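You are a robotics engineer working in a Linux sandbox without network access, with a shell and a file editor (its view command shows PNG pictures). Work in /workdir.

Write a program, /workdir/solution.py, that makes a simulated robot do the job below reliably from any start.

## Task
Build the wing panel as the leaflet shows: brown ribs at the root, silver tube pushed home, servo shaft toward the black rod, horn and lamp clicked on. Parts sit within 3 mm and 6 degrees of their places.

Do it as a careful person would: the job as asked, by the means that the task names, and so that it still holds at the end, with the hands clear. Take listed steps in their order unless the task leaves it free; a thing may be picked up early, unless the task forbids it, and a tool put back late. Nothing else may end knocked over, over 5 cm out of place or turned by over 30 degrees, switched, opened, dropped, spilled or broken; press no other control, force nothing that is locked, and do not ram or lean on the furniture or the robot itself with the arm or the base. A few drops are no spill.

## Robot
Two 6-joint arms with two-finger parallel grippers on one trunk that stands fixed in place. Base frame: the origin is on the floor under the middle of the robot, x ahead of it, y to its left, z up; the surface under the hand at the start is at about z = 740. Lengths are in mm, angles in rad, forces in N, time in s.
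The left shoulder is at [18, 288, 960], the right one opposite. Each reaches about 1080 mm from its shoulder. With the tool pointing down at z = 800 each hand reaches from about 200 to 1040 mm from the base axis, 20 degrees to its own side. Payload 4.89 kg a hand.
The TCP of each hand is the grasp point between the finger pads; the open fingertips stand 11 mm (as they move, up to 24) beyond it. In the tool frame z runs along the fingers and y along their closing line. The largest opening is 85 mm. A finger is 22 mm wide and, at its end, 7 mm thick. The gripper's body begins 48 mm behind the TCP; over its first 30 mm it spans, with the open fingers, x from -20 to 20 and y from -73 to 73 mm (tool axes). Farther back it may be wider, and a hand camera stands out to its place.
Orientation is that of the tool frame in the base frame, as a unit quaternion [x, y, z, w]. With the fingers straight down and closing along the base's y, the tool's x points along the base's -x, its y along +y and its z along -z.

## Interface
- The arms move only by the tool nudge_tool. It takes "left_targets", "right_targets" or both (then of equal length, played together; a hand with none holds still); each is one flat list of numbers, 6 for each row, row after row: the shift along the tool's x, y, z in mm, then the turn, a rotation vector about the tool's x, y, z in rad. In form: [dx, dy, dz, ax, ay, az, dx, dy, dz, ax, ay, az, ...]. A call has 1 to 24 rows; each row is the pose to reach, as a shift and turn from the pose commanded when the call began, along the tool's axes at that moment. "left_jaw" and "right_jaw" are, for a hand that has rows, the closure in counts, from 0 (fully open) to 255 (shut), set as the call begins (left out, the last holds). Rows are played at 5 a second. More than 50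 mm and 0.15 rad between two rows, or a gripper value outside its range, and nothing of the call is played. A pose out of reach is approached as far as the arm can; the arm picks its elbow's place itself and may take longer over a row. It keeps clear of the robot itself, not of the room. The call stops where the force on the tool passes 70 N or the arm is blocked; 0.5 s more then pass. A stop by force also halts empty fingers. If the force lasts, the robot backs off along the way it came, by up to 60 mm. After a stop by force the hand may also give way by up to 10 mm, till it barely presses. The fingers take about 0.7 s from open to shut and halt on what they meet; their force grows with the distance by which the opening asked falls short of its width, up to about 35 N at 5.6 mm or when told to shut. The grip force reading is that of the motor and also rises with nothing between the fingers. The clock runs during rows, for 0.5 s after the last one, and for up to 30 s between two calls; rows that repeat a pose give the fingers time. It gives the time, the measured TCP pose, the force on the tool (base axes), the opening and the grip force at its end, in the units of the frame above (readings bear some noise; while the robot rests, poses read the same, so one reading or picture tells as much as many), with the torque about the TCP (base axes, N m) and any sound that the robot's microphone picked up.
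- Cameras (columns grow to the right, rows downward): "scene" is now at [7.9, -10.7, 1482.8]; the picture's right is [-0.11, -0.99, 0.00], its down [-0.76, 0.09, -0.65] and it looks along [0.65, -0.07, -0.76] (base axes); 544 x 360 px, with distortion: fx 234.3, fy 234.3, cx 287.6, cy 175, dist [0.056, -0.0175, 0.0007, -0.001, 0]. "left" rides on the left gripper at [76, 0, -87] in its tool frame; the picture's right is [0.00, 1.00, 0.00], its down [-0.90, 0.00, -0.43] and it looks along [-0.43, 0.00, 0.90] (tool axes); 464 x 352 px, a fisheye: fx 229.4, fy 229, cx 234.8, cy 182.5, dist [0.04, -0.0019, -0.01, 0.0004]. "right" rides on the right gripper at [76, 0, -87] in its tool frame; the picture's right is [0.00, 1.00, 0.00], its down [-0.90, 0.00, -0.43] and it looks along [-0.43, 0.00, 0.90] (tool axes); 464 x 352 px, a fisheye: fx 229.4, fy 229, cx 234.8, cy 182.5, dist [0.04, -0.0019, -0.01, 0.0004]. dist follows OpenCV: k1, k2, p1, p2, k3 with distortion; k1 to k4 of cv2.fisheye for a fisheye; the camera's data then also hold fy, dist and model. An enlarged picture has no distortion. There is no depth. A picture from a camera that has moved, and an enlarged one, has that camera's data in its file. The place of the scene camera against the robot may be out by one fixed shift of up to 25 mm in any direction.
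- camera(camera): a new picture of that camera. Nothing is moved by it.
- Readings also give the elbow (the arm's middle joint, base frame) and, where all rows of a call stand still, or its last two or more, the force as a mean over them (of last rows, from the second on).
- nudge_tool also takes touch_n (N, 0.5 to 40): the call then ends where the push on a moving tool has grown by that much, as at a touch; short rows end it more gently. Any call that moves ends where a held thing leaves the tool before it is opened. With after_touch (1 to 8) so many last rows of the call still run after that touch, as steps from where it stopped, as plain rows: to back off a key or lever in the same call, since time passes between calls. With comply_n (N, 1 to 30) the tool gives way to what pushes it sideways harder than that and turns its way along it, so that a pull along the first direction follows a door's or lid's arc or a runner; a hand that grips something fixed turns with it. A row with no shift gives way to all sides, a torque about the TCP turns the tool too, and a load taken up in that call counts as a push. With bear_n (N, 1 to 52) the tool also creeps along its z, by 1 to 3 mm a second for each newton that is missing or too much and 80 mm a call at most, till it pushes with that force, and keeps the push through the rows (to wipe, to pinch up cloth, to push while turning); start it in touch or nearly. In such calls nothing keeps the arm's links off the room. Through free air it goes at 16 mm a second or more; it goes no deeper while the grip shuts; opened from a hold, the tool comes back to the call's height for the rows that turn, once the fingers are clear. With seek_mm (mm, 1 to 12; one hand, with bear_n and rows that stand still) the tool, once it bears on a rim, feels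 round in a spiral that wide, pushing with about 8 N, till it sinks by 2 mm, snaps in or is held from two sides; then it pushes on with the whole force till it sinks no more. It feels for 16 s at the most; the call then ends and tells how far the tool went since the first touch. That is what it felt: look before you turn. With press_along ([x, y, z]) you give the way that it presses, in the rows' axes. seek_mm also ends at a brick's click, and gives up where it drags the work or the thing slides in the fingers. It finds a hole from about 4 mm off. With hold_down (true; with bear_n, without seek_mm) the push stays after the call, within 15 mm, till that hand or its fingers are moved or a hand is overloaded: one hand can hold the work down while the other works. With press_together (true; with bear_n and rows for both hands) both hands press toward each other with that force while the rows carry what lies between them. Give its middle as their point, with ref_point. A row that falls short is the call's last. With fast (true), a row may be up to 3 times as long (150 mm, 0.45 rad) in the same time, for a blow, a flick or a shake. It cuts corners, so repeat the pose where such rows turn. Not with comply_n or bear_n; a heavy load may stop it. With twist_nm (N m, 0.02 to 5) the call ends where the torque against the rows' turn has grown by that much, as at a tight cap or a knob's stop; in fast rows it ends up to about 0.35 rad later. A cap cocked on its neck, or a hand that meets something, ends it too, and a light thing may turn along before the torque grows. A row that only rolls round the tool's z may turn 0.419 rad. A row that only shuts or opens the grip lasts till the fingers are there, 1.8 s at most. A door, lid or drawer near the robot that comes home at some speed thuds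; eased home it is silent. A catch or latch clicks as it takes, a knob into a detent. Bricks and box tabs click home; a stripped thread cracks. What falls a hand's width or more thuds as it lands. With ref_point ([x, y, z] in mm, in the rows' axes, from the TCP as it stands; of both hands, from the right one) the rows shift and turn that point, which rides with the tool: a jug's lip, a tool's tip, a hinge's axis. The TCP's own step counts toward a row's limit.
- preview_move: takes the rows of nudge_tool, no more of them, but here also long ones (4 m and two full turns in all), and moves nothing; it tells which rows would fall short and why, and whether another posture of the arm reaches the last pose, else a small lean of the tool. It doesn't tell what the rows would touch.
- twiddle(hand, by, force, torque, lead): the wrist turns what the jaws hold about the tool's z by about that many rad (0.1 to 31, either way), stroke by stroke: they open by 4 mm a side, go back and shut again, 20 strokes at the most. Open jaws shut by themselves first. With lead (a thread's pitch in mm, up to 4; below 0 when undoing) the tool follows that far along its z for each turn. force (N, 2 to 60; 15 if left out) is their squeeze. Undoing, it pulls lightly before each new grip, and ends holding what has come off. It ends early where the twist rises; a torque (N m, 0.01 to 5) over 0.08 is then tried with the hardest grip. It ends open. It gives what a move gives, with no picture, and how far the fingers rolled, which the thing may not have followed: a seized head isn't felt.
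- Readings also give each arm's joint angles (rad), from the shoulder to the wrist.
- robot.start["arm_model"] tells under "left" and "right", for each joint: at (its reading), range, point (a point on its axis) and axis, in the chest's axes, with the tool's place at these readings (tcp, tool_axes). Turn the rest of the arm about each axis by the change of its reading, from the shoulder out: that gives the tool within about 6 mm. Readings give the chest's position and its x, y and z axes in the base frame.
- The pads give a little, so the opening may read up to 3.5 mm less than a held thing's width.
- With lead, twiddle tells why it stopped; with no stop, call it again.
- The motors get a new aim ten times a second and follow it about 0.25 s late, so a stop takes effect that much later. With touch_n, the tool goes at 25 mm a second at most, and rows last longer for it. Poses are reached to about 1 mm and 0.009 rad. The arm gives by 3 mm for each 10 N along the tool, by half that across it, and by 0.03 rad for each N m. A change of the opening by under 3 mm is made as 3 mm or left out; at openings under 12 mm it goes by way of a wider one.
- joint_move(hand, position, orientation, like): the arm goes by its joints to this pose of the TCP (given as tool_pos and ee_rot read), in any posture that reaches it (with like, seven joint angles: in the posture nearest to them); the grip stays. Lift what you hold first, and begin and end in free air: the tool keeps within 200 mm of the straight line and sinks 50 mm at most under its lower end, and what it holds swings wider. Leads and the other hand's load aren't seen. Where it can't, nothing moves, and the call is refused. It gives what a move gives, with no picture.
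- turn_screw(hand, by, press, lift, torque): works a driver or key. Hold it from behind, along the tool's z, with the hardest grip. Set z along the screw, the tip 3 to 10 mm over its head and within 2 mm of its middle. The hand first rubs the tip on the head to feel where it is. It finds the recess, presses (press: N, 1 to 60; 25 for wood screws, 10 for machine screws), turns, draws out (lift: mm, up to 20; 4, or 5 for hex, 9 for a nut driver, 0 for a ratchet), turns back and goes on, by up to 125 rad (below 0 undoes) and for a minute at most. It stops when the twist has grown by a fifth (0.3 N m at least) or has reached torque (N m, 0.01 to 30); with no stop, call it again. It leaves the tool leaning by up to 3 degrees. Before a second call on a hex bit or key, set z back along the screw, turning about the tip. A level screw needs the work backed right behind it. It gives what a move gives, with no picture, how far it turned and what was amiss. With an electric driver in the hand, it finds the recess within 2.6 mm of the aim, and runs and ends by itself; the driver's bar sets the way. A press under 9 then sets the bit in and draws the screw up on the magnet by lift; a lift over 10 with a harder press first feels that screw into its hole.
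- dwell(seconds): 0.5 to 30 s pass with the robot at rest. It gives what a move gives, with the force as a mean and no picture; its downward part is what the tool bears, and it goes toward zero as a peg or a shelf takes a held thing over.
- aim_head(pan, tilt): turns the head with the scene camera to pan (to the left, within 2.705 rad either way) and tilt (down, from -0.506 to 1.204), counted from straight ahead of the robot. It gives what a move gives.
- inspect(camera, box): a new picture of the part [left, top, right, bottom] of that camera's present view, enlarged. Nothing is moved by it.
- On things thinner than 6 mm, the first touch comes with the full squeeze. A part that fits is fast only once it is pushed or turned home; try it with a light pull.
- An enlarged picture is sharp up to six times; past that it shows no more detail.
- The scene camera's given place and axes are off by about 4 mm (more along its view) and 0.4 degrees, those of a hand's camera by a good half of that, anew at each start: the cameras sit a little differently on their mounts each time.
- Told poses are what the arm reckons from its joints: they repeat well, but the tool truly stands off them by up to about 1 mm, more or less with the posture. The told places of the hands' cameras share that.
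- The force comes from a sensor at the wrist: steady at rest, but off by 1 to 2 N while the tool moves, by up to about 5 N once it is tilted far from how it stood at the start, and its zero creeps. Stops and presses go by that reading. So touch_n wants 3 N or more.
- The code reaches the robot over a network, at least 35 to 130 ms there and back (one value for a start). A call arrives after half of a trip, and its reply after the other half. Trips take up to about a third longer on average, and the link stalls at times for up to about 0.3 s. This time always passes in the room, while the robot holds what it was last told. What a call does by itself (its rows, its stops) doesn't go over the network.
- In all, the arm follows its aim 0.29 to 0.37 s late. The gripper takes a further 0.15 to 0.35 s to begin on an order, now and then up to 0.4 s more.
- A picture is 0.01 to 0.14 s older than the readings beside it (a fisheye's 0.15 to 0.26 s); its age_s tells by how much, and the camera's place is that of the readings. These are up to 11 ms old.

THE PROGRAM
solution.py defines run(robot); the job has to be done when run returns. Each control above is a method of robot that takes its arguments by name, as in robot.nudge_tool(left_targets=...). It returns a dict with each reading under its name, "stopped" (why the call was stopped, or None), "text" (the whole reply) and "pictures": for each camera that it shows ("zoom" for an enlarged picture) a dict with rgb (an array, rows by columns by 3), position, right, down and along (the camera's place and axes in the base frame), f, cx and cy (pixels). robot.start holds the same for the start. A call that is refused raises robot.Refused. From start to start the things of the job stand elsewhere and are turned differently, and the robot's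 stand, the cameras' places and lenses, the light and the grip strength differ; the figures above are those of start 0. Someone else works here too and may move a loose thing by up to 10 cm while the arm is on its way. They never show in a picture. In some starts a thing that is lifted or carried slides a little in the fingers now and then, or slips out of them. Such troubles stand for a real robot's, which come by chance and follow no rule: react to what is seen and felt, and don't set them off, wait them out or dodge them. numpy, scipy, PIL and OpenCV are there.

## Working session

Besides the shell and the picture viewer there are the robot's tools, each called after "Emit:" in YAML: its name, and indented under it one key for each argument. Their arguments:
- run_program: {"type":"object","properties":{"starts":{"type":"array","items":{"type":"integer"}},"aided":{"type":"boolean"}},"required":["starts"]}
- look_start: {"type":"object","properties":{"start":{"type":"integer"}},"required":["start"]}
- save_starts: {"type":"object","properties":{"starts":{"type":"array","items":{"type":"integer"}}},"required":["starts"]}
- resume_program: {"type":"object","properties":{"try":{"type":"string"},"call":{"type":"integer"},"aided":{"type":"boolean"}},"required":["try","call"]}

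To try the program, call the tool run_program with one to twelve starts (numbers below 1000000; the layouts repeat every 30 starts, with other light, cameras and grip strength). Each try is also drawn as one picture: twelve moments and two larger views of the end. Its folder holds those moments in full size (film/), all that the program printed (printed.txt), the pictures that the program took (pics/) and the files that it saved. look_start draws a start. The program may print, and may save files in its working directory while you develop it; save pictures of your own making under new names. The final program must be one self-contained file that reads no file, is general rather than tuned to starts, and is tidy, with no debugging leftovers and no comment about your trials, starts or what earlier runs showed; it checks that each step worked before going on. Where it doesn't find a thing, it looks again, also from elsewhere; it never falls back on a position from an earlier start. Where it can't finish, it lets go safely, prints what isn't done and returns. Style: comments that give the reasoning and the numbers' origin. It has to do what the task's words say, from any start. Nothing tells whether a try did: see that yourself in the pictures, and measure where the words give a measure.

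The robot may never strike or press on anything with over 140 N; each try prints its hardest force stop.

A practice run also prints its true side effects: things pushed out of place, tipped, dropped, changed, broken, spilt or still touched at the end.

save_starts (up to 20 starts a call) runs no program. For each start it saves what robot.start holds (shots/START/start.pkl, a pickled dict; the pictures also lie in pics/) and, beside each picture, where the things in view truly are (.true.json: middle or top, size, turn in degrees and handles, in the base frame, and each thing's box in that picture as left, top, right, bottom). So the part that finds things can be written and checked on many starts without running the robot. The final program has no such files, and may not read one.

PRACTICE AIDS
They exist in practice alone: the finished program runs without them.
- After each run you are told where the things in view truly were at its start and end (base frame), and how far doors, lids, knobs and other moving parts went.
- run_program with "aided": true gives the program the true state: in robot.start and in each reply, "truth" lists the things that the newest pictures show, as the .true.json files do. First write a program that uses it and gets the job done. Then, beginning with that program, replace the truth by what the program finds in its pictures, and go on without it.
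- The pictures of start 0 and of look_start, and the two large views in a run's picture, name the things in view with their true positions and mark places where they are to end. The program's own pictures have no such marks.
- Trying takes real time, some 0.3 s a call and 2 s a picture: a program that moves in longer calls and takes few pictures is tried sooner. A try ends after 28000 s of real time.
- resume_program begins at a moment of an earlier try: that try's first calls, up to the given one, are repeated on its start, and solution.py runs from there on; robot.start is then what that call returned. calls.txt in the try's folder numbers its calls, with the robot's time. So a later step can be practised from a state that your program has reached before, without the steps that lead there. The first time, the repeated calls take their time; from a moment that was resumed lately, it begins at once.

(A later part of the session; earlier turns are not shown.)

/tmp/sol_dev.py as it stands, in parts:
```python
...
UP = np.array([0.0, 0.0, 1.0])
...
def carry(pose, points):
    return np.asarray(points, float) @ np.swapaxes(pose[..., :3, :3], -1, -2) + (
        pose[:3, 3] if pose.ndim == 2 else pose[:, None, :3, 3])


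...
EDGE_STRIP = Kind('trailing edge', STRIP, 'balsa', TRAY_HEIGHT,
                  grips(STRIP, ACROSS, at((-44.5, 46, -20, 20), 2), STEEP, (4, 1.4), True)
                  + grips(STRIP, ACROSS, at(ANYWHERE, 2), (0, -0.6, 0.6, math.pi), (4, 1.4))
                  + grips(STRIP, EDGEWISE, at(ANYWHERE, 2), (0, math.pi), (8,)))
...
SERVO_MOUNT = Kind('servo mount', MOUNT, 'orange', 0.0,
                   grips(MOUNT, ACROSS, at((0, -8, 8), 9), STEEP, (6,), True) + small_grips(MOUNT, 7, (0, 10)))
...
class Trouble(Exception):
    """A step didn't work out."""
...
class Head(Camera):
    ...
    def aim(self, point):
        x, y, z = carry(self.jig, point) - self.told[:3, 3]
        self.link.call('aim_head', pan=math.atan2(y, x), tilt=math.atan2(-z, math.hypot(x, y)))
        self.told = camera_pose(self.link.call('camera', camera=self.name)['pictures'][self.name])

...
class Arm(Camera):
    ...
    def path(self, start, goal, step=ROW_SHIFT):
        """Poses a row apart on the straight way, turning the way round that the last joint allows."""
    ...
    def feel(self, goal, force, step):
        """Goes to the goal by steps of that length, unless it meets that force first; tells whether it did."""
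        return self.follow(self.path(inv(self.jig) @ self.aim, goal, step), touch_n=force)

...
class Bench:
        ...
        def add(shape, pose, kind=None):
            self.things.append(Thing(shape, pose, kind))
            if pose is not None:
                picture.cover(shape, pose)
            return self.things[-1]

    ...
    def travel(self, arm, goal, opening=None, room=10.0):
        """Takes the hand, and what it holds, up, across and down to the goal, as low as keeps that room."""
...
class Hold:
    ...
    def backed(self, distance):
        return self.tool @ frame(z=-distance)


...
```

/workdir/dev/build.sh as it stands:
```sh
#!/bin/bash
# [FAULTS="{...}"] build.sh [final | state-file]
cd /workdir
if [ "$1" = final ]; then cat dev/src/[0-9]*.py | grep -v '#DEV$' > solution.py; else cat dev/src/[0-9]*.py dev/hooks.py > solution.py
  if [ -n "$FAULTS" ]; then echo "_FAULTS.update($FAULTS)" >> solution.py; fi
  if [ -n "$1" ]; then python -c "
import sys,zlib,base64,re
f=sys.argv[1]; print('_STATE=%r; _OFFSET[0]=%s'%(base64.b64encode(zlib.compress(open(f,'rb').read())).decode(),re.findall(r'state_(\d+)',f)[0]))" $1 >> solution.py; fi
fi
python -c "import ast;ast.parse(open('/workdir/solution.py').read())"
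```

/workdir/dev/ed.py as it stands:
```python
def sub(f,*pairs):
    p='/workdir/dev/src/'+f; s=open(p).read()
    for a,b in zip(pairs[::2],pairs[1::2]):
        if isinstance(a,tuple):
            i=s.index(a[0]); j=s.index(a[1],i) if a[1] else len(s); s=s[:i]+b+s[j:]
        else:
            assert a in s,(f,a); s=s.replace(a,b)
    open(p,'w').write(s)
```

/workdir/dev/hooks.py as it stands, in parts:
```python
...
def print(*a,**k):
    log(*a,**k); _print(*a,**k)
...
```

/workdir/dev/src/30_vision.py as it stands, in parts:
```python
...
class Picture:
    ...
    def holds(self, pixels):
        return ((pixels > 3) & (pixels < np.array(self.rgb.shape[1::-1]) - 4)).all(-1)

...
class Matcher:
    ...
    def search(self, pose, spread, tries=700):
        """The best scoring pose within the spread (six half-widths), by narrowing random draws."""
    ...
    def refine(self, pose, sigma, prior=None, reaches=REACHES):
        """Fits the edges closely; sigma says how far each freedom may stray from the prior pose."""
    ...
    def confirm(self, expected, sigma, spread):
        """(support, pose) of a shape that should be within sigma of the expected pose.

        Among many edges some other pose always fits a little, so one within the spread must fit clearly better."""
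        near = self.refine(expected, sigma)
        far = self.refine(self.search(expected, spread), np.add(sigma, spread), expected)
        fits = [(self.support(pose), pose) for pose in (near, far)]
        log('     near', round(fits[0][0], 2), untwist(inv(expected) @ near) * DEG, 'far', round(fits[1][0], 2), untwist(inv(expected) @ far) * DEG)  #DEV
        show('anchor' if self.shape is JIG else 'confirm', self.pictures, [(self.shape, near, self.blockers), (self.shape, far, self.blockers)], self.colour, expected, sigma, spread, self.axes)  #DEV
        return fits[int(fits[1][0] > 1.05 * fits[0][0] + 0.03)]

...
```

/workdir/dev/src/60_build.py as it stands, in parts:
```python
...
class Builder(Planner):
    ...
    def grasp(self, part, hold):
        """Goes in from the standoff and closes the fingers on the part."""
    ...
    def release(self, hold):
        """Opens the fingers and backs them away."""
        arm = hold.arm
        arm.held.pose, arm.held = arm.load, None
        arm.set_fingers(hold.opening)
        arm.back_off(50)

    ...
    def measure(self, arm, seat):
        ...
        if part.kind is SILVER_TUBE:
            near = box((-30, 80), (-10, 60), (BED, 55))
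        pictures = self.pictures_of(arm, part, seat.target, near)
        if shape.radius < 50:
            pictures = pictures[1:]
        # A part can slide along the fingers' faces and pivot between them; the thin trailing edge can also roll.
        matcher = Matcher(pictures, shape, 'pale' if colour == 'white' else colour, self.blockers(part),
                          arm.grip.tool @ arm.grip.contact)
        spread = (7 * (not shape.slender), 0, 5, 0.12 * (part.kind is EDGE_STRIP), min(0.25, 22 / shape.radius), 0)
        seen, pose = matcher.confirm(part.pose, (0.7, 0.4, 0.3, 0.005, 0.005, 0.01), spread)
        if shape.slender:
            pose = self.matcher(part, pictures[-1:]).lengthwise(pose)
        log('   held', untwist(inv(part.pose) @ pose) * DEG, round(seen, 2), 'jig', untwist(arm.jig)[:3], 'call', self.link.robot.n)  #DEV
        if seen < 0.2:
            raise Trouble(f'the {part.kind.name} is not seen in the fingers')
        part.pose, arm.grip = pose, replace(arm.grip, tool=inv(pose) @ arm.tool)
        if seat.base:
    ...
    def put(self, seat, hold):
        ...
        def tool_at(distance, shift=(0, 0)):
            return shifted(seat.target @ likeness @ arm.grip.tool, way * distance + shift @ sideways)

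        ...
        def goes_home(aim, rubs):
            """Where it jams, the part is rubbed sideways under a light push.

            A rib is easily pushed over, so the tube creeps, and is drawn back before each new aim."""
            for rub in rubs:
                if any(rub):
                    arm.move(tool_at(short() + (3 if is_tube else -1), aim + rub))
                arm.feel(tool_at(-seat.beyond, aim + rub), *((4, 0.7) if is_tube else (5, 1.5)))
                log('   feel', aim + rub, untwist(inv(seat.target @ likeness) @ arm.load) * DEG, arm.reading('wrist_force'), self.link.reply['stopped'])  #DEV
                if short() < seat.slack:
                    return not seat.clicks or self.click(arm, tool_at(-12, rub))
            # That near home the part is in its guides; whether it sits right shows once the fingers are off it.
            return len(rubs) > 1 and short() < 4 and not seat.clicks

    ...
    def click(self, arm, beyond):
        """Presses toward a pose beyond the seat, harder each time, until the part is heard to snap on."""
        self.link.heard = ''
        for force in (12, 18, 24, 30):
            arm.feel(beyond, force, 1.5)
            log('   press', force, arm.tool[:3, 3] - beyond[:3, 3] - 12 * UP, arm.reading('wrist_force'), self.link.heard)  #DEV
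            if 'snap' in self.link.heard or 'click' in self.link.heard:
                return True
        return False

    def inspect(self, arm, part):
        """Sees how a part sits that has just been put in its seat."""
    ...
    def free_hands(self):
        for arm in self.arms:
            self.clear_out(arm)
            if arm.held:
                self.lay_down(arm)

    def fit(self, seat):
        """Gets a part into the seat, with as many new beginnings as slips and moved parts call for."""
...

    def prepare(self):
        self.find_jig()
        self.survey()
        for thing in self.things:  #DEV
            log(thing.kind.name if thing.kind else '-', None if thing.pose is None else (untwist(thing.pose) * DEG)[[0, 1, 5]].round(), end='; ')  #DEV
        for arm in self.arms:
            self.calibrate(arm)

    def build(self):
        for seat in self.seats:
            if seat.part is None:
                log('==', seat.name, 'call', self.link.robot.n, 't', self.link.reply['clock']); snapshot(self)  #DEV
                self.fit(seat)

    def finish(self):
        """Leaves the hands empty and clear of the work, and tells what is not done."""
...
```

```bash
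cd /workdir && cat dev/src/10_geometry.py
```

```text
"""Builds the wing panel on its jig, in the order of the leaflet.

Every thing is a small model made of convex solids, whose edges are fitted to the cameras' pictures.
Places are given in the jig's frame: the origin is on the table, under the crossing of the root rib and
the main spar; x runs to the trailing edge, y from tip to root, z up. Lengths are in mm, angles in rad.
"""
import heapq
import math
from collections import namedtuple
from dataclasses import dataclass, replace
from functools import cached_property, lru_cache
from itertools import islice, product

import cv2
import numpy as np
from numpy.linalg import inv, norm
from scipy import ndimage
from scipy.optimize import least_squares
from scipy.spatial import ConvexHull
from scipy.spatial.transform import Rotation

# ---------------------------------------------------------------------------------------------- geometry

UP = np.array([0.0, 0.0, 1.0])


def twist(v):
    """The pose (or poses) given by a shift and a rotation vector, six numbers each."""
    v = np.asarray(v, float)
    pose = np.zeros(v.shape[:-1] + (4, 4))
    pose[..., :3, :3] = Rotation.from_rotvec(v[..., 3:]).as_matrix()
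    pose[..., :3, 3] = v[..., :3]
    pose[..., 3, 3] = 1
    return pose


def untwist(pose):
    return np.r_[pose[:3, 3], Rotation.from_matrix(pose[:3, :3]).as_rotvec()]


def frame(x=0.0, y=0.0, z=0.0, yaw=0.0):
    return twist([x, y, z, 0, 0, yaw])


def turn(x=0.0, y=0.0, z=0.0):
    return twist([0, 0, 0, x, y, z])


def shifted(pose, way):
    return frame(*way) @ pose


def raised(pose, height):
    return frame(z=height) @ pose


def pivoted(pose, pivot, rotation):
    """The pose after a turn, given as a rotation vector, about a fixed point."""
    return twist([*pivot, *rotation]) @ frame(*-pivot) @ pose


def arc(start, end):
    """The rotation vector that takes one direction to another by the shortest way."""
    axis = np.cross(start, end) + (1e-9, 0, 0)
    return unit(axis) * math.atan2(norm(axis), start @ end)


def slant(pose):
    """How far the pose's z is from upright."""
    return math.acos(np.clip(pose[2, 2], -1, 1))


def carry(pose, points):
    return np.asarray(points, float) @ np.swapaxes(pose[..., :3, :3], -1, -2) + (
        pose[:3, 3] if pose.ndim == 2 else pose[:, None, :3, 3])


def unit(v):
    return v / (norm(v, axis=-1, keepdims=True) + 1e-15)


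def wrap(angle):
    return (angle + math.pi) % math.tau - math.pi


def box(xs, ys, zs):
    return np.array([(x, y, z) for x in xs for y in ys for z in zs], float)


def prism_x(outline, xs):
    return np.array([(x, y, z) for x in xs for y, z in outline], float)


def prism_y(outline, ys):
    return np.array([(x, y, z) for y in ys for x, z in outline], float)


def lathe(rings, x=0.0, y=0.0, sides=24):
    """A solid of revolution about an upright axis; rings are (radius, height)."""
    a = np.arange(sides) * math.tau / sides
    return np.vstack([np.c_[x + r * np.cos(a), y + r * np.sin(a), np.full(sides, z)] for r, z in rings])


def dowel(rings, height):
    """A solid of revolution that lies along x at that height."""
    return lathe(rings)[:, (2, 0, 1)] + height * UP


class Shape:
    """A union of convex solids, each given by its corners, with sample points along its outer edges.

    A white spot is a point that shows white whatever the colour of the rest. The look is the shape whose edges
    a picture shows, where that is not the shape itself."""

    def __init__(self, solids, spacing=2.0, white_spot=None, look=None):
        self.solids, self.white_spot, self.look = solids, white_spot, look or self
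        self.corners = np.vstack(solids)
        self.planes = []
        rows = []
        for corners in solids:
            hull = ConvexHull(corners)
            normals = hull.equations[:, :3]
            self.planes.append(np.unique(hull.equations.round(5), axis=0))
            for a, others in enumerate(hull.neighbors):
                for k, b in enumerate(others):
                    if b > a and normals[a] @ normals[b] < 0.9999:
                        p, q = corners[np.delete(hull.simplices[a], k)]
                        length = norm(q - p)
                        count = max(1, int(length / spacing))
                        # Short edges weigh more per mm: they alone fix a long part lengthwise.
                        weight = length / count / math.sqrt(max(length, 6.0))
                        rows += [np.r_[p + t * (q - p), (q - p) / length, normals[a], normals[b], weight]
                                 for t in (np.arange(count) + 0.5) / count]
        rows = np.array(rows)
        points, a, b = rows[:, :3], rows[:, 6:9], rows[:, 9:12]
        # An edge is a mere seam where one of its faces runs on into another solid.
        seam = (self.distance(points + 0.1 * a - 0.03 * b) < 0) | (self.distance(points + 0.1 * b - 0.03 * a) < 0)
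        self.points, self.along, self.face_a, self.face_b = np.hsplit(rows[~seam, :12], 4)
        self.weight = rows[~seam, 12]
        self.low, self.high = self.corners.min(0), self.corners.max(0)
        self.middle = (self.low + self.high) / 2
        self.radius = norm(self.corners - self.middle, axis=1).max()
        self.slender = self.high[0] - self.low[0] > 10 * (self.high - self.low)[1:].max()

    @cached_property
    def skin(self):
        """Points strewn evenly over the surface, and their normals, each as long as the area that it stands for."""
        hulls = [ConvexHull(corners) for corners in self.solids]
        triangles = np.vstack([hull.points[hull.simplices] for hull in hulls])
        areas = norm(np.cross(*(triangles[:, k] - triangles[:, 0] for k in (1, 2))), axis=1) / 2
        count = 360
        drawn = np.searchsorted(np.cumsum(areas), (np.arange(count) + 0.5) / count * areas.sum())
        points = np.einsum('nk,nkd->nd', np.random.default_rng(0).dirichlet((1, 1, 1), count), triangles[drawn])
        normals = np.vstack([hull.equations[:, :3] for hull in hulls])[drawn]
        outer = self.distance(points + 0.05 * normals) > 0
        return points[outer], normals[outer] * areas.sum() / count

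    @cached_property
    def balance(self):
        """The centre of weight, and the facets that the shape can lie on."""
        volumes = [ConvexHull(corners).volume for corners in self.solids]
        centre = np.average([(corners.min(0) + corners.max(0)) / 2 for corners in self.solids], 0, volumes)
        return centre, ConvexHull(self.corners).equations

    def settle(self, pose):
        """The pose in which the shape comes to rest on the table: it tips onto the facet under its weight."""
        centre, facets = self.balance
        for _ in range(12):
            depths = -(facets @ (*centre, 1)) / np.maximum(facets[:, :3] @ -pose[2, :3], 1e-6)
            pose = pivoted(pose, carry(pose, centre), arc(pose[:3, :3] @ facets[depths.argmin(), :3], -UP))
        return raised(pose, -self.bottom(pose))

    def bottom(self, pose):
        return carry(pose, self.corners)[:, 2].min()

    def top(self, pose):
        return carry(pose, self.corners)[:, 2].max()

    def distance(self, points):
        """A lower bound on each point's distance from the shape; below zero inside it."""
        return np.min([(points @ p[:, :3].T + p[:, 3]).max(1) for p in self.planes], axis=0)

    def gap(self, other, pose, enough):
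        """The room between this shape and another one that has that pose in its frame, up to enough."""
        room = enough
        if norm(carry(pose, other.middle) - self.middle) < self.radius + other.radius + enough:
            for shape, points in ((self, carry(pose, other.points)), (other, carry(inv(pose), self.points))):
                points = points[((points > shape.low - room) & (points < shape.high + room)).all(1)]
                if len(points):
                    room = min(room, shape.distance(points).min())
        return room

    def hides(self, points, eye, margin):
        """Which points the shape, grown by the margin, hides from the eye."""
        hidden = np.zeros(len(points), bool)
        for p in self.planes:
            near = points @ p[:, :3].T + p[:, 3] - margin
            far = p[:, :3] @ eye + p[:, 3] - margin
            cut = near / np.where(near == far, 1e-9, near - far)
            enter = np.where(near > 0, np.where(far > 0, 2, cut), 0).max(1)
            leave = np.where((near <= 0) & (far > 0), cut, 1).min(1)
            hidden |= enter < leave
        return hidden
```

```bash
cd /workdir && python - <<'E'
import sys; sys.path.insert(0,'dev')
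from ed import sub
sub('30_vision.py',
"far = self.refine(self.search(expected, spread), np.add(sigma, spread), expected)",
"far = self.refine(self.search(expected, spread), np.add(sigma, 0.4 * np.array(spread)), expected)")
sub('60_build.py',
"spread = (7 * (not shape.slender), 0, 5, 0.12 * (part.kind is EDGE_STRIP), min(0.25, 22 / shape.radius), 0)",
"spread = (6 * (not shape.slender), 0, 5, 0.12 * (part.kind is EDGE_STRIP), 0.12, 0)",
"self.click(arm, tool_at(-12, rub))","self.click(arm, tool_at(-16, rub))",
"- 12 * UP, arm","- 16 * UP, arm",
'''    def prepare(self):
''','''    def true_up(self, seat):
        """Looks at the servo mount again and slides it back where pressing on the horn has shifted it."""
        part = seat.part
        for _ in range(4):
            try:
                self.free_hands()
                hold = next(self.holds(part, seat.target, part.kind.fitting_grips, self.arms))
                self.travel(hold.arm, hold.backed(50), hold.opening)
                part.pose = seat.target
                self.inspect(hold.arm, part)
                if part.pose is not None and norm((part.pose - seat.target)[:3, 3]) < 1.6:
                    return
                hold.pose = part.pose
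                self.grasp(part, hold)
                hold.arm.feel(seat.target @ hold.arm.grip.tool, 8, 1)
                self.release(hold)
            except Trouble as trouble:
                print(f'{seat.name}: {trouble}')
        seat.part = None

    def prepare(self):
''',
'''                self.fit(seat)
''','''                self.fit(seat)
        self.true_up(next(seat for seat in self.seats if seat.kind is SERVO_MOUNT))
''')
open('dev/hooks.py','a').write('''
# aided runs: how far each part truly ends from its place
_finish=Builder.finish
def _judged(self):
    _finish(self)
    if 'truth' not in self.link.reply: return
    self.head.aim((20,-160,0)); truth=self.link.reply['truth']; out=[]
    names={'spar':'spruce spar','brown rib':'plywood rib','balsa rib':'balsa rib','wing tip':'white wing tip','trailing edge':'trailing edge strip','black rod':'carbon rod','silver tube':'aluminium joiner tube','servo mount':'servo mount','servo':'aileron servo'}
    jig=self.left.jig
    for seat in self.seats:
        if seat.kind.name not in names: continue
        target=seat.target if not seat.base else seat.base.pose@seat.pose
        want=carry(jig@target,seat.kind.shape.middle)+(0,0,0.7)
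        errs=[np.array(t['centre'])-want for t in truth if t['name']==names[seat.kind.name]]
        e=min(errs,key=norm) if errs else np.full(3,999)
        if norm(e)>2.0: out.append(f'{seat.name} {e.round(1).tolist()}')
    print('OFF:',out)
Builder.finish=_judged
''')
E
grep -h DROP runs/*/log.txt runs/*/printed.txt 2>/dev/null | cut -c1-130 | sort | uniq | head -20
```

```text
   DROP at [  82.11 -495.81   45.51   -0.21   -0.08    4.34] width 0.0 call 231
   DROP at [  83.77 -526.     45.59   -0.32   -0.      4.49] width 0.0 call 248
   DROP at [ -50.39 -164.26   64.59    0.08   -0.2   -89.94] width 0.0 call 56
   DROP at [ 0.34 -0.13 25.    0.   -0.    0.11]
   DROP at [ 98.46 258.16  45.86   0.15   0.2  -19.32] call 182 t 257.3
   DROP at [-0.32 -0.23 55.9  -0.    0.    0.  ]
   DROP at [-111.83  196.99   45.65   -0.55   -0.17    9.19] call 167 t 211.9
```

```bash
cd /workdir && python - <<'E'
import sys; sys.path.insert(0,'dev')
from ed import sub
sub('60_build.py',
'''                if part.pose is not None and norm((part.pose - seat.target)[:3, 3]) < 1.6:
                    return
''','''                if part.pose is None:
                    raise Trouble('it is not seen in its place')
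                if norm((part.pose - seat.target)[:3, 3]) < 1.6:
                    return
''')
E
FAULTS="{'all':0.25,'seed':0,'rows':22}" dev/build.sh
```

```text
(no output)
```

Emit:
run_program:
  starts: [0,3,6,10]
  aided: true

```text
start 0: the program ran to its end; ended at 753 s after 507 calls; force stops 0; side effects: none; picture: runs/024_start0/film.png
truly, at the start (base frame, mm): spruce spar middle [545.0, -56.0, 757.0], turned -89.0 degrees; spruce spar middle [579.0, -56.0, 757.0], turned -89.0 degrees; spruce spar middle [613.0, -55.0, 757.0], turned -89.0 degrees; plywood rib middle [756.0, -426.0, 759.0], turned -93.0 degrees; plywood rib middle [761.0, -336.0, 759.0], turned -93.0 degrees; plywood rib middle [752.0, -486.0, 759.0], turned -93.0 degrees; balsa rib middle [763.0, -306.0, 759.0], turned -93.0 degrees; balsa rib middle [758.0, -396.0, 759.0], turned -93.0 degrees; balsa rib middle [754.0, -456.0, 759.0], turned -93.0 degrees; balsa rib middle [759.0, -366.0, 759.0], turned -93.0 degrees; white wing tip middle [756.0, -569.0, 757.0], turned -76.0 degrees; carbon rod middle [676.0, 358.0, 757.0], turned -3.0 degrees; aluminium joiner tube middle [675.0, 322.0, 758.0], turned -3.0 degrees; trailing edge strip middle [678.0, 401.0, 756.0], turned -3.0 degrees; servo mount middle [988.0, 221.0, 747.0], turned 86.0 degrees; aileron servo middle [784.0, 216.0, 757.0], turned 16.0 degrees
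truly, at the end (base frame, mm): spruce spar middle [557.0, -56.0, 758.0], turned -89.0 degrees; spruce spar middle [593.0, -55.0, 757.0], turned -89.0 degrees; spruce spar middle [718.0, -49.0, 773.0], turned -90.0 degrees; plywood rib middle [743.0, 115.0, 784.0], turned -90.0 degrees; plywood rib middle [761.0, -337.0, 759.0], turned -94.0 degrees; plywood rib middle [743.0, 70.0, 784.0], turned -90.0 degrees; balsa rib middle [763.0, -307.0, 759.0], turned -93.0 degrees; balsa rib middle [758.0, -397.0, 759.0], turned -93.0 degrees; balsa rib middle [754.0, -457.0, 759.0], turned -93.0 degrees; balsa rib middle [759.0, -367.0, 759.0], turned -93.0 degrees; white wing tip middle [756.0, -569.0, 757.0], turned -76.0 degrees; carbon rod middle [676.0, 358.0, 757.0], turned -3.0 degrees; aluminium joiner tube middle [675.0, 322.0, 758.0], turned -3.0 degrees; trailing edge strip middle [678.0, 401.0, 756.0], turned -3.0 degrees; servo mount middle [988.0, 221.0, 747.0], turned 86.0 degrees; aileron servo middle [784.0, 216.0, 757.0], turned 16.0 degrees
rib 1: the brown rib slipped out of the fingers
rib 1: the fingers did not close on the brown rib
rib 1: the fingers cannot get at the brown rib
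rib 3: the fingers cannot get at the brown rib
rib 3: the fingers cannot get at the brown rib
rib 3: the fingers cannot get at the brown rib
rib 3: the fingers cannot get at the brown rib
rib 3: the fingers cannot get at the brown rib
rib 3: the fingers cannot get at the brown rib
rib 3: the fingers cannot get at the brown rib
rib 3: the fingers cannot get at the brown rib
rib 3: the fingers cannot get at the brown rib
rib 3: the fingers cannot get at the brown rib
the rib 3 could not be fitted
Not done: rib 3, rib 4, rib 5, rib 6, rib 7, wing tip, front top spar, rear top spar, trailing edge, black rod, silver tube, servo mount, servo, lamp, horn.
OFF: ['rib 1 [-2.0, 0.1, -0.3]', 'rib 3 [-1.7, 45.1, -0.4]', 'rib 4 [18.5, -286.9, -25.4]', 'rib 5 [18.7, -241.9, -25.4]', 'rib 6 [19.0, -171.9, -25.5]', 'rib 7 [19.1, -131.9, -25.5]', 'wing tip [12.3, -346.9, -30.7]', 'front top spar [-1.4, -0.4, -22.4]', 'rear top spar [-61.4, -0.1, -14.8]', 'trailing edge [-164.0, 443.5, -17.7]', 'black rod [2.6, 406.5, -31.5]', 'silver tube [-66.9, 247.1, -26.3]', 'servo mount [238.8, 321.2, -46.4]', 'servo [34.8, 316.1, -40.1]']

start 3: the program ran to its end; ended at 837 s after 656 calls; force stops 0; side effects: none; picture: runs/024_start3/film.png
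truly, at the start (base frame, mm): spruce spar middle [494.0, 50.0, 757.0], turned -90.0 degrees; spruce spar middle [528.0, 50.0, 757.0], turned -90.0 degrees; spruce spar middle [562.0, 50.0, 757.0], turned -90.0 degrees; plywood rib middle [729.0, -324.0, 759.0], turned -99.0 degrees; plywood rib middle [744.0, -235.0, 759.0], turned -99.0 degrees; plywood rib middle [720.0, -383.0, 759.0], turned -99.0 degrees; balsa rib middle [749.0, -205.0, 759.0], turned -99.0 degrees; balsa rib middle [734.0, -294.0, 759.0], turned -99.0 degrees; balsa rib middle [724.0, -353.0, 759.0], turned -99.0 degrees; balsa rib middle [739.0, -265.0, 759.0], turned -99.0 degrees; white wing tip middle [555.0, -314.0, 757.0], turned 37.0 degrees; carbon rod middle [657.0, 462.0, 757.0], turned 19.0 degrees; aluminium joiner tube middle [669.0, 429.0, 758.0], turned 19.0 degrees; trailing edge strip middle [643.0, 503.0, 756.0], turned 19.0 degrees; servo mount middle [771.0, 295.0, 747.0], turned -117.0 degrees; aileron servo middle [609.0, 281.0, 757.0], turned -113.0 degrees
truly, at the end (base frame, mm): spruce spar middle [494.0, 50.0, 757.0], turned -90.0 degrees; spruce spar middle [528.0, 50.0, 757.0], turned -90.0 degrees; spruce spar middle [668.0, 49.0, 773.0], turned -90.0 degrees; plywood rib middle [734.0, 123.0, 778.0], turned 0.0 degrees; plywood rib middle [688.0, 246.0, 765.0], turned 95.0 degrees; plywood rib middle [710.0, 138.0, 767.0], turned -167.0 degrees; balsa rib middle [748.0, 59.0, 779.0], turned 137.0 degrees; balsa rib middle [693.0, -35.0, 784.0], turned -90.0 degrees; balsa rib middle [693.0, -75.0, 784.0], turned -90.0 degrees; balsa rib middle [693.0, 34.0, 784.0], turned -90.0 degrees; white wing tip middle [694.0, -119.0, 791.0], turned -90.0 degrees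; carbon rod middle [657.0, 462.0, 757.0], turned 19.0 degrees; aluminium joiner tube middle [669.0, 429.0, 758.0], turned 19.0 degrees; trailing edge strip middle [643.0, 503.0, 756.0], turned 19.0 degrees; servo mount middle [771.0, 295.0, 747.0], turned -117.0 degrees; aileron servo middle [609.0, 281.0, 757.0], turned -113.0 degrees
rib 3: the brown rib slipped out of the fingers
rib 5: the balsa rib slipped out of the fingers
the wing tip could not be fitted
Not done: wing tip, front top spar, rear top spar, trailing edge, black rod, silver tube, servo mount, servo, lamp, horn.
OFF: ['lower spar [-0.4, -2.1, 0.1]', 'rib 1 [-5.6, 31.0, -19.3]', 'rib 2 [16.5, -32.0, -17.2]', 'rib 3 [16.5, 13.0, -17.1]', 'rib 4 [-0.4, -46.0, -0.0]', 'wing tip [0.9, 3.0, 4.3]', 'front top spar [-0.3, -2.4, -21.9]', 'rear top spar [-60.4, -2.4, -14.3]', 'trailing edge [-148.0, 445.1, -17.2]', 'black rod [34.7, 410.5, -31.1]', 'silver tube [-21.5, 254.0, -26.2]', 'servo mount [72.7, 295.0, -45.8]', 'servo [-89.3, 281.0, -39.5]']

start 6: the program ran to its end; ended at 1846 s after 1361 calls; force stops 0; side effects: none; picture: runs/024_start6/film.png
truly, at the start (base frame, mm): spruce spar middle [427.0, 116.0, 757.0], turned -89.0 degrees; spruce spar middle [461.0, 116.0, 757.0], turned -89.0 degrees; spruce spar middle [495.0, 117.0, 757.0], turned -89.0 degrees; plywood rib middle [670.0, -275.0, 759.0], turned -90.0 degrees; plywood rib middle [670.0, -185.0, 759.0], turned -90.0 degrees; plywood rib middle [670.0, -335.0, 759.0], turned -90.0 degrees; balsa rib middle [670.0, -155.0, 759.0], turned -90.0 degrees; balsa rib middle [670.0, -245.0, 759.0], turned -90.0 degrees; balsa rib middle [670.0, -305.0, 759.0], turned -90.0 degrees; balsa rib middle [670.0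, -215.0, 759.0], turned -90.0 degrees; white wing tip middle [513.0, -250.0, 757.0], turned 148.0 degrees; carbon rod middle [649.0, 517.0, 757.0], turned -5.0 degrees; aluminium joiner tube middle [646.0, 481.0, 758.0], turned -5.0 degrees; trailing edge strip middle [653.0, 560.0, 756.0], turned -5.0 degrees; servo mount middle [662.0, 422.0, 747.0], turned 70.0 degrees; aileron servo middle [585.0, 361.0, 757.0], turned 81.0 degrees
truly, at the end (base frame, mm): spruce spar middle [678.0, 101.0, 787.0], turned -90.0 degrees; spruce spar middle [618.0, 100.0, 795.0], turned -90.0 degrees; spruce spar middle [618.0, 101.0, 773.0], turned -90.0 degrees; plywood rib middle [642.0, 220.0, 784.0], turned -90.0 degrees; plywood rib middle [643.0, 265.0, 784.0], turned -90.0 degrees; plywood rib middle [643.0, 175.0, 784.0], turned -90.0 degrees; balsa rib middle [643.0, 130.0, 784.0], turned -90.0 degrees; balsa rib middle [643.0, 15.0, 784.0], turned -90.0 degrees; balsa rib middle [644.0, -25.0, 784.0], turned -90.0 degrees; balsa rib middle [643.0, 85.0, 784.0], turned -90.0 degrees; white wing tip middle [644.0, -72.0, 787.0], turned -90.0 degrees; carbon rod middle [572.0, 101.0, 788.0], turned -90.0 degrees; aluminium joiner tube middle [640.0, 225.0, 783.0], turned 90.0 degrees; trailing edge strip middle [742.0, 108.0, 772.0], turned -90.0 degrees; servo mount middle [648.0, 49.0, 793.0], turned -90.0 degrees; aileron servo middle [380.0, 41.0, 755.0], turned -73.0 degrees
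rib 5: the balsa rib slipped out of the fingers
black rod: the black rod slipped out of the fingers
black rod: the black rod does not go home
servo mount: the servo mount slipped out of the fingers
servo: the servo slipped out of the fingers
servo: the servo was not found
servo: the servo was not found
servo: the fingers cannot get at the servo
servo: the fingers cannot get at the servo
servo: the fingers cannot get at the servo
servo: the fingers cannot get at the servo
servo: the fingers cannot get at the servo
the servo could not be fitted
Not done: servo, lamp, horn.
OFF: ['rib 2 [-2.6, -0.1, -0.6]', 'front top spar [-1.2, -1.5, -0.4]', 'silver tube [-1.6, -0.1, -1.7]', 'servo [-269.2, -9.0, -42.0]']

start 10: the program ran to its end; ended at 1013 s after 790 calls; force stops 0; side effects: none; picture: runs/024_start10/film.png
truly, at the start (base frame, mm): spruce spar middle [435.0, 19.0, 757.0], turned -92.0 degrees; spruce spar middle [469.0, 18.0, 757.0], turned -92.0 degrees; spruce spar middle [503.0, 17.0, 757.0], turned -92.0 degrees; plywood rib middle [731.0, -350.0, 759.0], turned -70.0 degrees; plywood rib middle [700.0, -265.0, 759.0], turned -70.0 degrees; plywood rib middle [751.0, -406.0, 759.0], turned -70.0 degrees; balsa rib middle [690.0, -237.0, 759.0], turned -70.0 degrees; balsa rib middle [721.0, -322.0, 759.0], turned -70.0 degrees; balsa rib middle [741.0, -378.0, 759.0], turned -70.0 degrees; balsa rib middle [710.0, -293.0, 759.0], turned -70.0 degrees; white wing tip middle [496.0, -358.0, 757.0], turned -8.0 degrees; carbon rod middle [722.0, 434.0, 757.0], turned -16.0 degrees; aluminium joiner tube middle [712.0, 399.0, 758.0], turned -16.0 degrees; trailing edge strip middle [734.0, 475.0, 756.0], turned -16.0 degrees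; servo mount middle [746.0, 304.0, 747.0], turned -12.0 degrees; aileron servo middle [669.0, 324.0, 757.0], turned -2.0 degrees
truly, at the end (base frame, mm): spruce spar middle [678.0, 52.0, 787.0], turned -90.0 degrees; spruce spar middle [617.0, 51.0, 795.0], turned -90.0 degrees; spruce spar middle [618.0, 51.0, 773.0], turned -90.0 degrees; plywood rib middle [642.0, 170.0, 784.0], turned -90.0 degrees; plywood rib middle [642.0, 215.0, 784.0], turned -90.0 degrees; plywood rib middle [642.0, 125.0, 784.0], turned -90.0 degrees; balsa rib middle [642.0, 80.0, 784.0], turned -90.0 degrees; balsa rib middle [642.0, -35.0, 784.0], turned -90.0 degrees; balsa rib middle [642.0, -75.0, 784.0], turned -90.0 degrees; balsa rib middle [642.0, 35.0, 784.0], turned -90.0 degrees; white wing tip middle [643.0, -121.0, 787.0], turned -90.0 degrees; carbon rod middle [571.0, 52.0, 788.0], turned -90.0 degrees; aluminium joiner tube middle [639.0, 175.0, 783.0], turned -90.0 degrees; trailing edge strip middle [741.0, 58.0, 772.0], turned -90.0 degrees; servo mount middle [648.0, -1.0, 793.0], turned -90.0 degrees; aileron servo middle [648.0, 0.0, 797.0], turned 0.0 degrees
wing tip: the wing tip slipped out of the fingers
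servo mount: the servo mount slipped out of the fingers
servo: the servo does not go home
The wing panel is built.
OFF: ['wing tip [0.3, 2.1, -0.3]', 'silver tube [-1.2, 1.1, -1.3]']
```

```bash
cd /workdir; grep -v "^     near" runs/024_start0/log.txt | cut -c1-170 | sed -n 1,62p
```

```text
     ways [0.58, 0.37]
     ways [0.12, 0.11]
     ways [0.12, 0.14]
     ways [0.77, 0.55]
     ways [0.45, 0.32]
     ways [0.36, 0.26]
- [0. 0. 0.]; - [ 209. -205.    7.]; - [  40. -512.   -3.]; balsa rib [  45. -422.   -3.]; brown rib [  43. -452.   -3.]; balsa rib [  41. -482.   -3.]; balsa rib [  40. 
     ways [0.79, 0.79]
   sight [ 0.42  0.25  0.02  0.   -0.04  0.06] 0.73
   grasp left [51.5  0.   3. ] dir [ 0.  0. -1.] w 10.0 lean 0.0 roll -0.97 cost 0.9 call 51
   closed 10.0 miss [ 0.24  0.17  0.27  0.07 -0.07  0.22] force [-0.4, -0.3, 1.3]
   lay down [-20.    70.     1.28   0.     0.     0.  ] call 55
   spots [(0.3, array([-55.,  68.]))]
     fits [(1.26, 0.66), (1.26, 0.66), (1.26, 0.66), (1.26, 0.66), (1.26, 0.66)] cover 1.08 odd 0.0
   discover [-55.  68.  15.] 0.66 (array([-18.39,  70.51,   3.25]), array([ 1., -0., -0.]), array([ 0., -0.,  1.])) call 80
     ways [0.88, 0.88]
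   sight [-0.09  0.31  0.03  0.   -0.07  0.04] 0.81
   grasp left [51.5  0.   3. ] dir [ 0.  0. -1.] w 10.0 lean 0.0 roll 0.14 cost 3.1 call 91
   closed 10.0 miss [-0.21 -0.2  -0.22  0.08  0.07  0.03] force [-0.5, -0.1, 0.9]
     lengthwise -0.5 1.1
   held [-1.32  0.95  0.16 -0.   -0.03 -0.22] 0.55 jig [719.7  115.21 739.43] call 102
     lengthwise -0.5 0.1
   held [-0.25  0.16  0.53  0.02  0.11  0.11] 0.55 jig [719.75 115.38 739.78] call 105
   feel [0. 0.] [ 0.05  0.02  0.32 -0.05  0.05  0.07] [-0.3, -0.3, 0.8] stopped in row 11 (left hand): the force on the tool changed by as much as was asked; the commande
     lengthwise 0.5 0.2
   placed [ 0.05 -0.05  0.18  0.    0.01 -0.01] 0.61
== rib 1 call 112 t 163.2
     ways [0.63, 0.56]
   sight [ 0.17  0.37  0.09 -0.02 -0.04 -0.07] 0.63
   grasp right [ 0.  0. 19.] dir [ 0.  0. -1.] w 4.0 lean 0.0 roll 0.01 cost 0.0 call 121
   closed 4.0 miss [-0.22 -0.17  0.05 -0.17  0.01 -0.01] force [-0.1, -0.1, 0.1]
   INJECT
   DROP at [  43.13 -451.66   60.67    0.11    0.08   -3.42] width 0.0 call 128
rib 1: the brown rib slipped out of the fingers
   spots [(0.2, array([  36., -442.])), (2.3, array([-162., -170.])), (2.8, array([  17., -544.])), (3.4, array([  20., -596.])), (4.8, array([-30., 236.]))]
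     fits [(0.58, 0.33), (0.56, 0.33), (0.56, 0.33), (0.49, 0.22), (0.48, 0.29)] cover 0.5 odd 0.0
   discover [  36. -442.   15.] 0.33 (array([  38.73, -440.87,   14.68]), array([-1.  ,  0.08,  0.03]), array([ 0.06,  0.92, -0.38])) call 145
     fits [(0.4, 0.23), (0.4, 0.25), (0.39, 0.23), (0.39, 0.27), (0.39, 0.28)] cover 0.36 odd 0.01
   discover [-162. -170.   15.] 0.23 (array([-156.77, -161.04,   12.59]), array([-0.  ,  1.  , -0.07]), array([-0.97, -0.02, -0.25])) call 155
     fits [(0.5, 0.31), (0.48, 0.28), (0.47, 0.26), (0.46, 0.23), (0.45, 0.24)] cover 0.46 odd 0.04
   discover [  17. -544.   15.] 0.31 (array([  38.81, -442.38,   11.89]), array([-1.  ,  0.08,  0.05]), array([ 0.04,  0.87, -0.49])) call 165
     fits [(0.53, 0.24), (0.52, 0.25), (0.47, 0.27), (0.47, 0.29), (0.47, 0.33)] cover 0.59 odd 0.01
   discover [  43. -452.    0.] 0.24 (array([  43.85, -444.36,   12.52]), array([-1.  ,  0.04,  0.05]), array([ 0.04,  1.  , -0.02])) call 173
     ways [0.28, 0.16]
   sight [-0.45 -0.02 -0.11  0.    0.46 -0.19] 0.28
     ways [0.28, 0.21]
   sight [-4.75  0.8   0.9   0.06  0.81 -0.46] 0.28
     fits [(0.52, 0.29), (0.49, 0.3), (0.48, 0.3), (0.47, 0.28), (0.42, 0.21)] cover 0.47 odd 0.0
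   discover [  15. -490.    0.] 0.29 (array([  40.59, -441.74,   13.16]), array([-1.  ,  0.06,  0.03]), array([ 0.05,  0.93, -0.37])) call 189
     fits [(0.39, 0.2), (0.36, 0.24), (0.36, 0.21), (0.36, 0.22), (0.33, 0.24)] cover 0.46 odd 0.04
   discover [  15. -270.    0.] 0.2 (array([-120.8 , -179.81,   23.6 ]), array([0.02, 1.  , 0.01]), array([ 0.84, -0.02,  0.53])) call 199
     fits [(0.41, 0.32), (0.4, 0.31), (0.38, 0.31), (0.34, 0.26), (0.34, 0.24)] cover 0.26 odd 0.04
   discover [ 230. -490.    0.] 0.32 (array([  38.19, -452.7 ,   19.48]), array([ 0.99, -0.08, -0.08]), array([ 0.06, -0.25,  0.97])) call 209
     fits [(0.32, 0.29), (0.08, 0.26), (0.08, 0.26), (0.08, 0.25), (0.07, 0.26)] cover 0.16 odd 0.05
   discover [-200. -490.    0.] 0.0 (array([ -43.7 , -493.49,   53.97]), array([-0.22, -0.95,  0.2 ]), array([0.37, 0.11, 0.92])) call 217
     fits [(0.32, 0.26), (0.32, 0.26), (0.3, 0.24), (0.23, 0.2), (0.23, 0.22)] cover 0.2 odd 0.04
   discover [  15. -710.    0.] 0.26 (array([  28.97, -569.42,   13.16]), array([-0.84,  0.54,  0.09]), array([0.53, 0.78, 0.34])) call 225
     fits [(-0.65, 0.2), (-0.66, 0.3), (-0.69, 0.27), (-0.71, 0.32), (-0.78, 0.25)] cover 0.01 odd 0.86
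   discover [ 230. -270.    0.] 0.0 (array([ 215.79, -278.77,   73.91]), array([ 0.45,  0.64, -0.62]), array([ 0.67, -0.7 , -0.24])) call 235
     fits [(0.45, 0.34), (0.43, 0.33), (0.42, 0.32), (0.42, 0.31), (0.42, 0.3)] cover 0.32 odd 0.05
   discover [-200. -270.    0.] 0.34 (array([-159.78, -190.53,   18.83]), array([-0.03,  1.  ,  0.01]), array([-0.91, -0.02, -0.41])) call 243
     fits [(0.33, 0.28), (0.32, 0.28), (0.3, 0.24), (0.29, 0.25), (0.29, 0.26)] cover 0.13 odd 0.02
```

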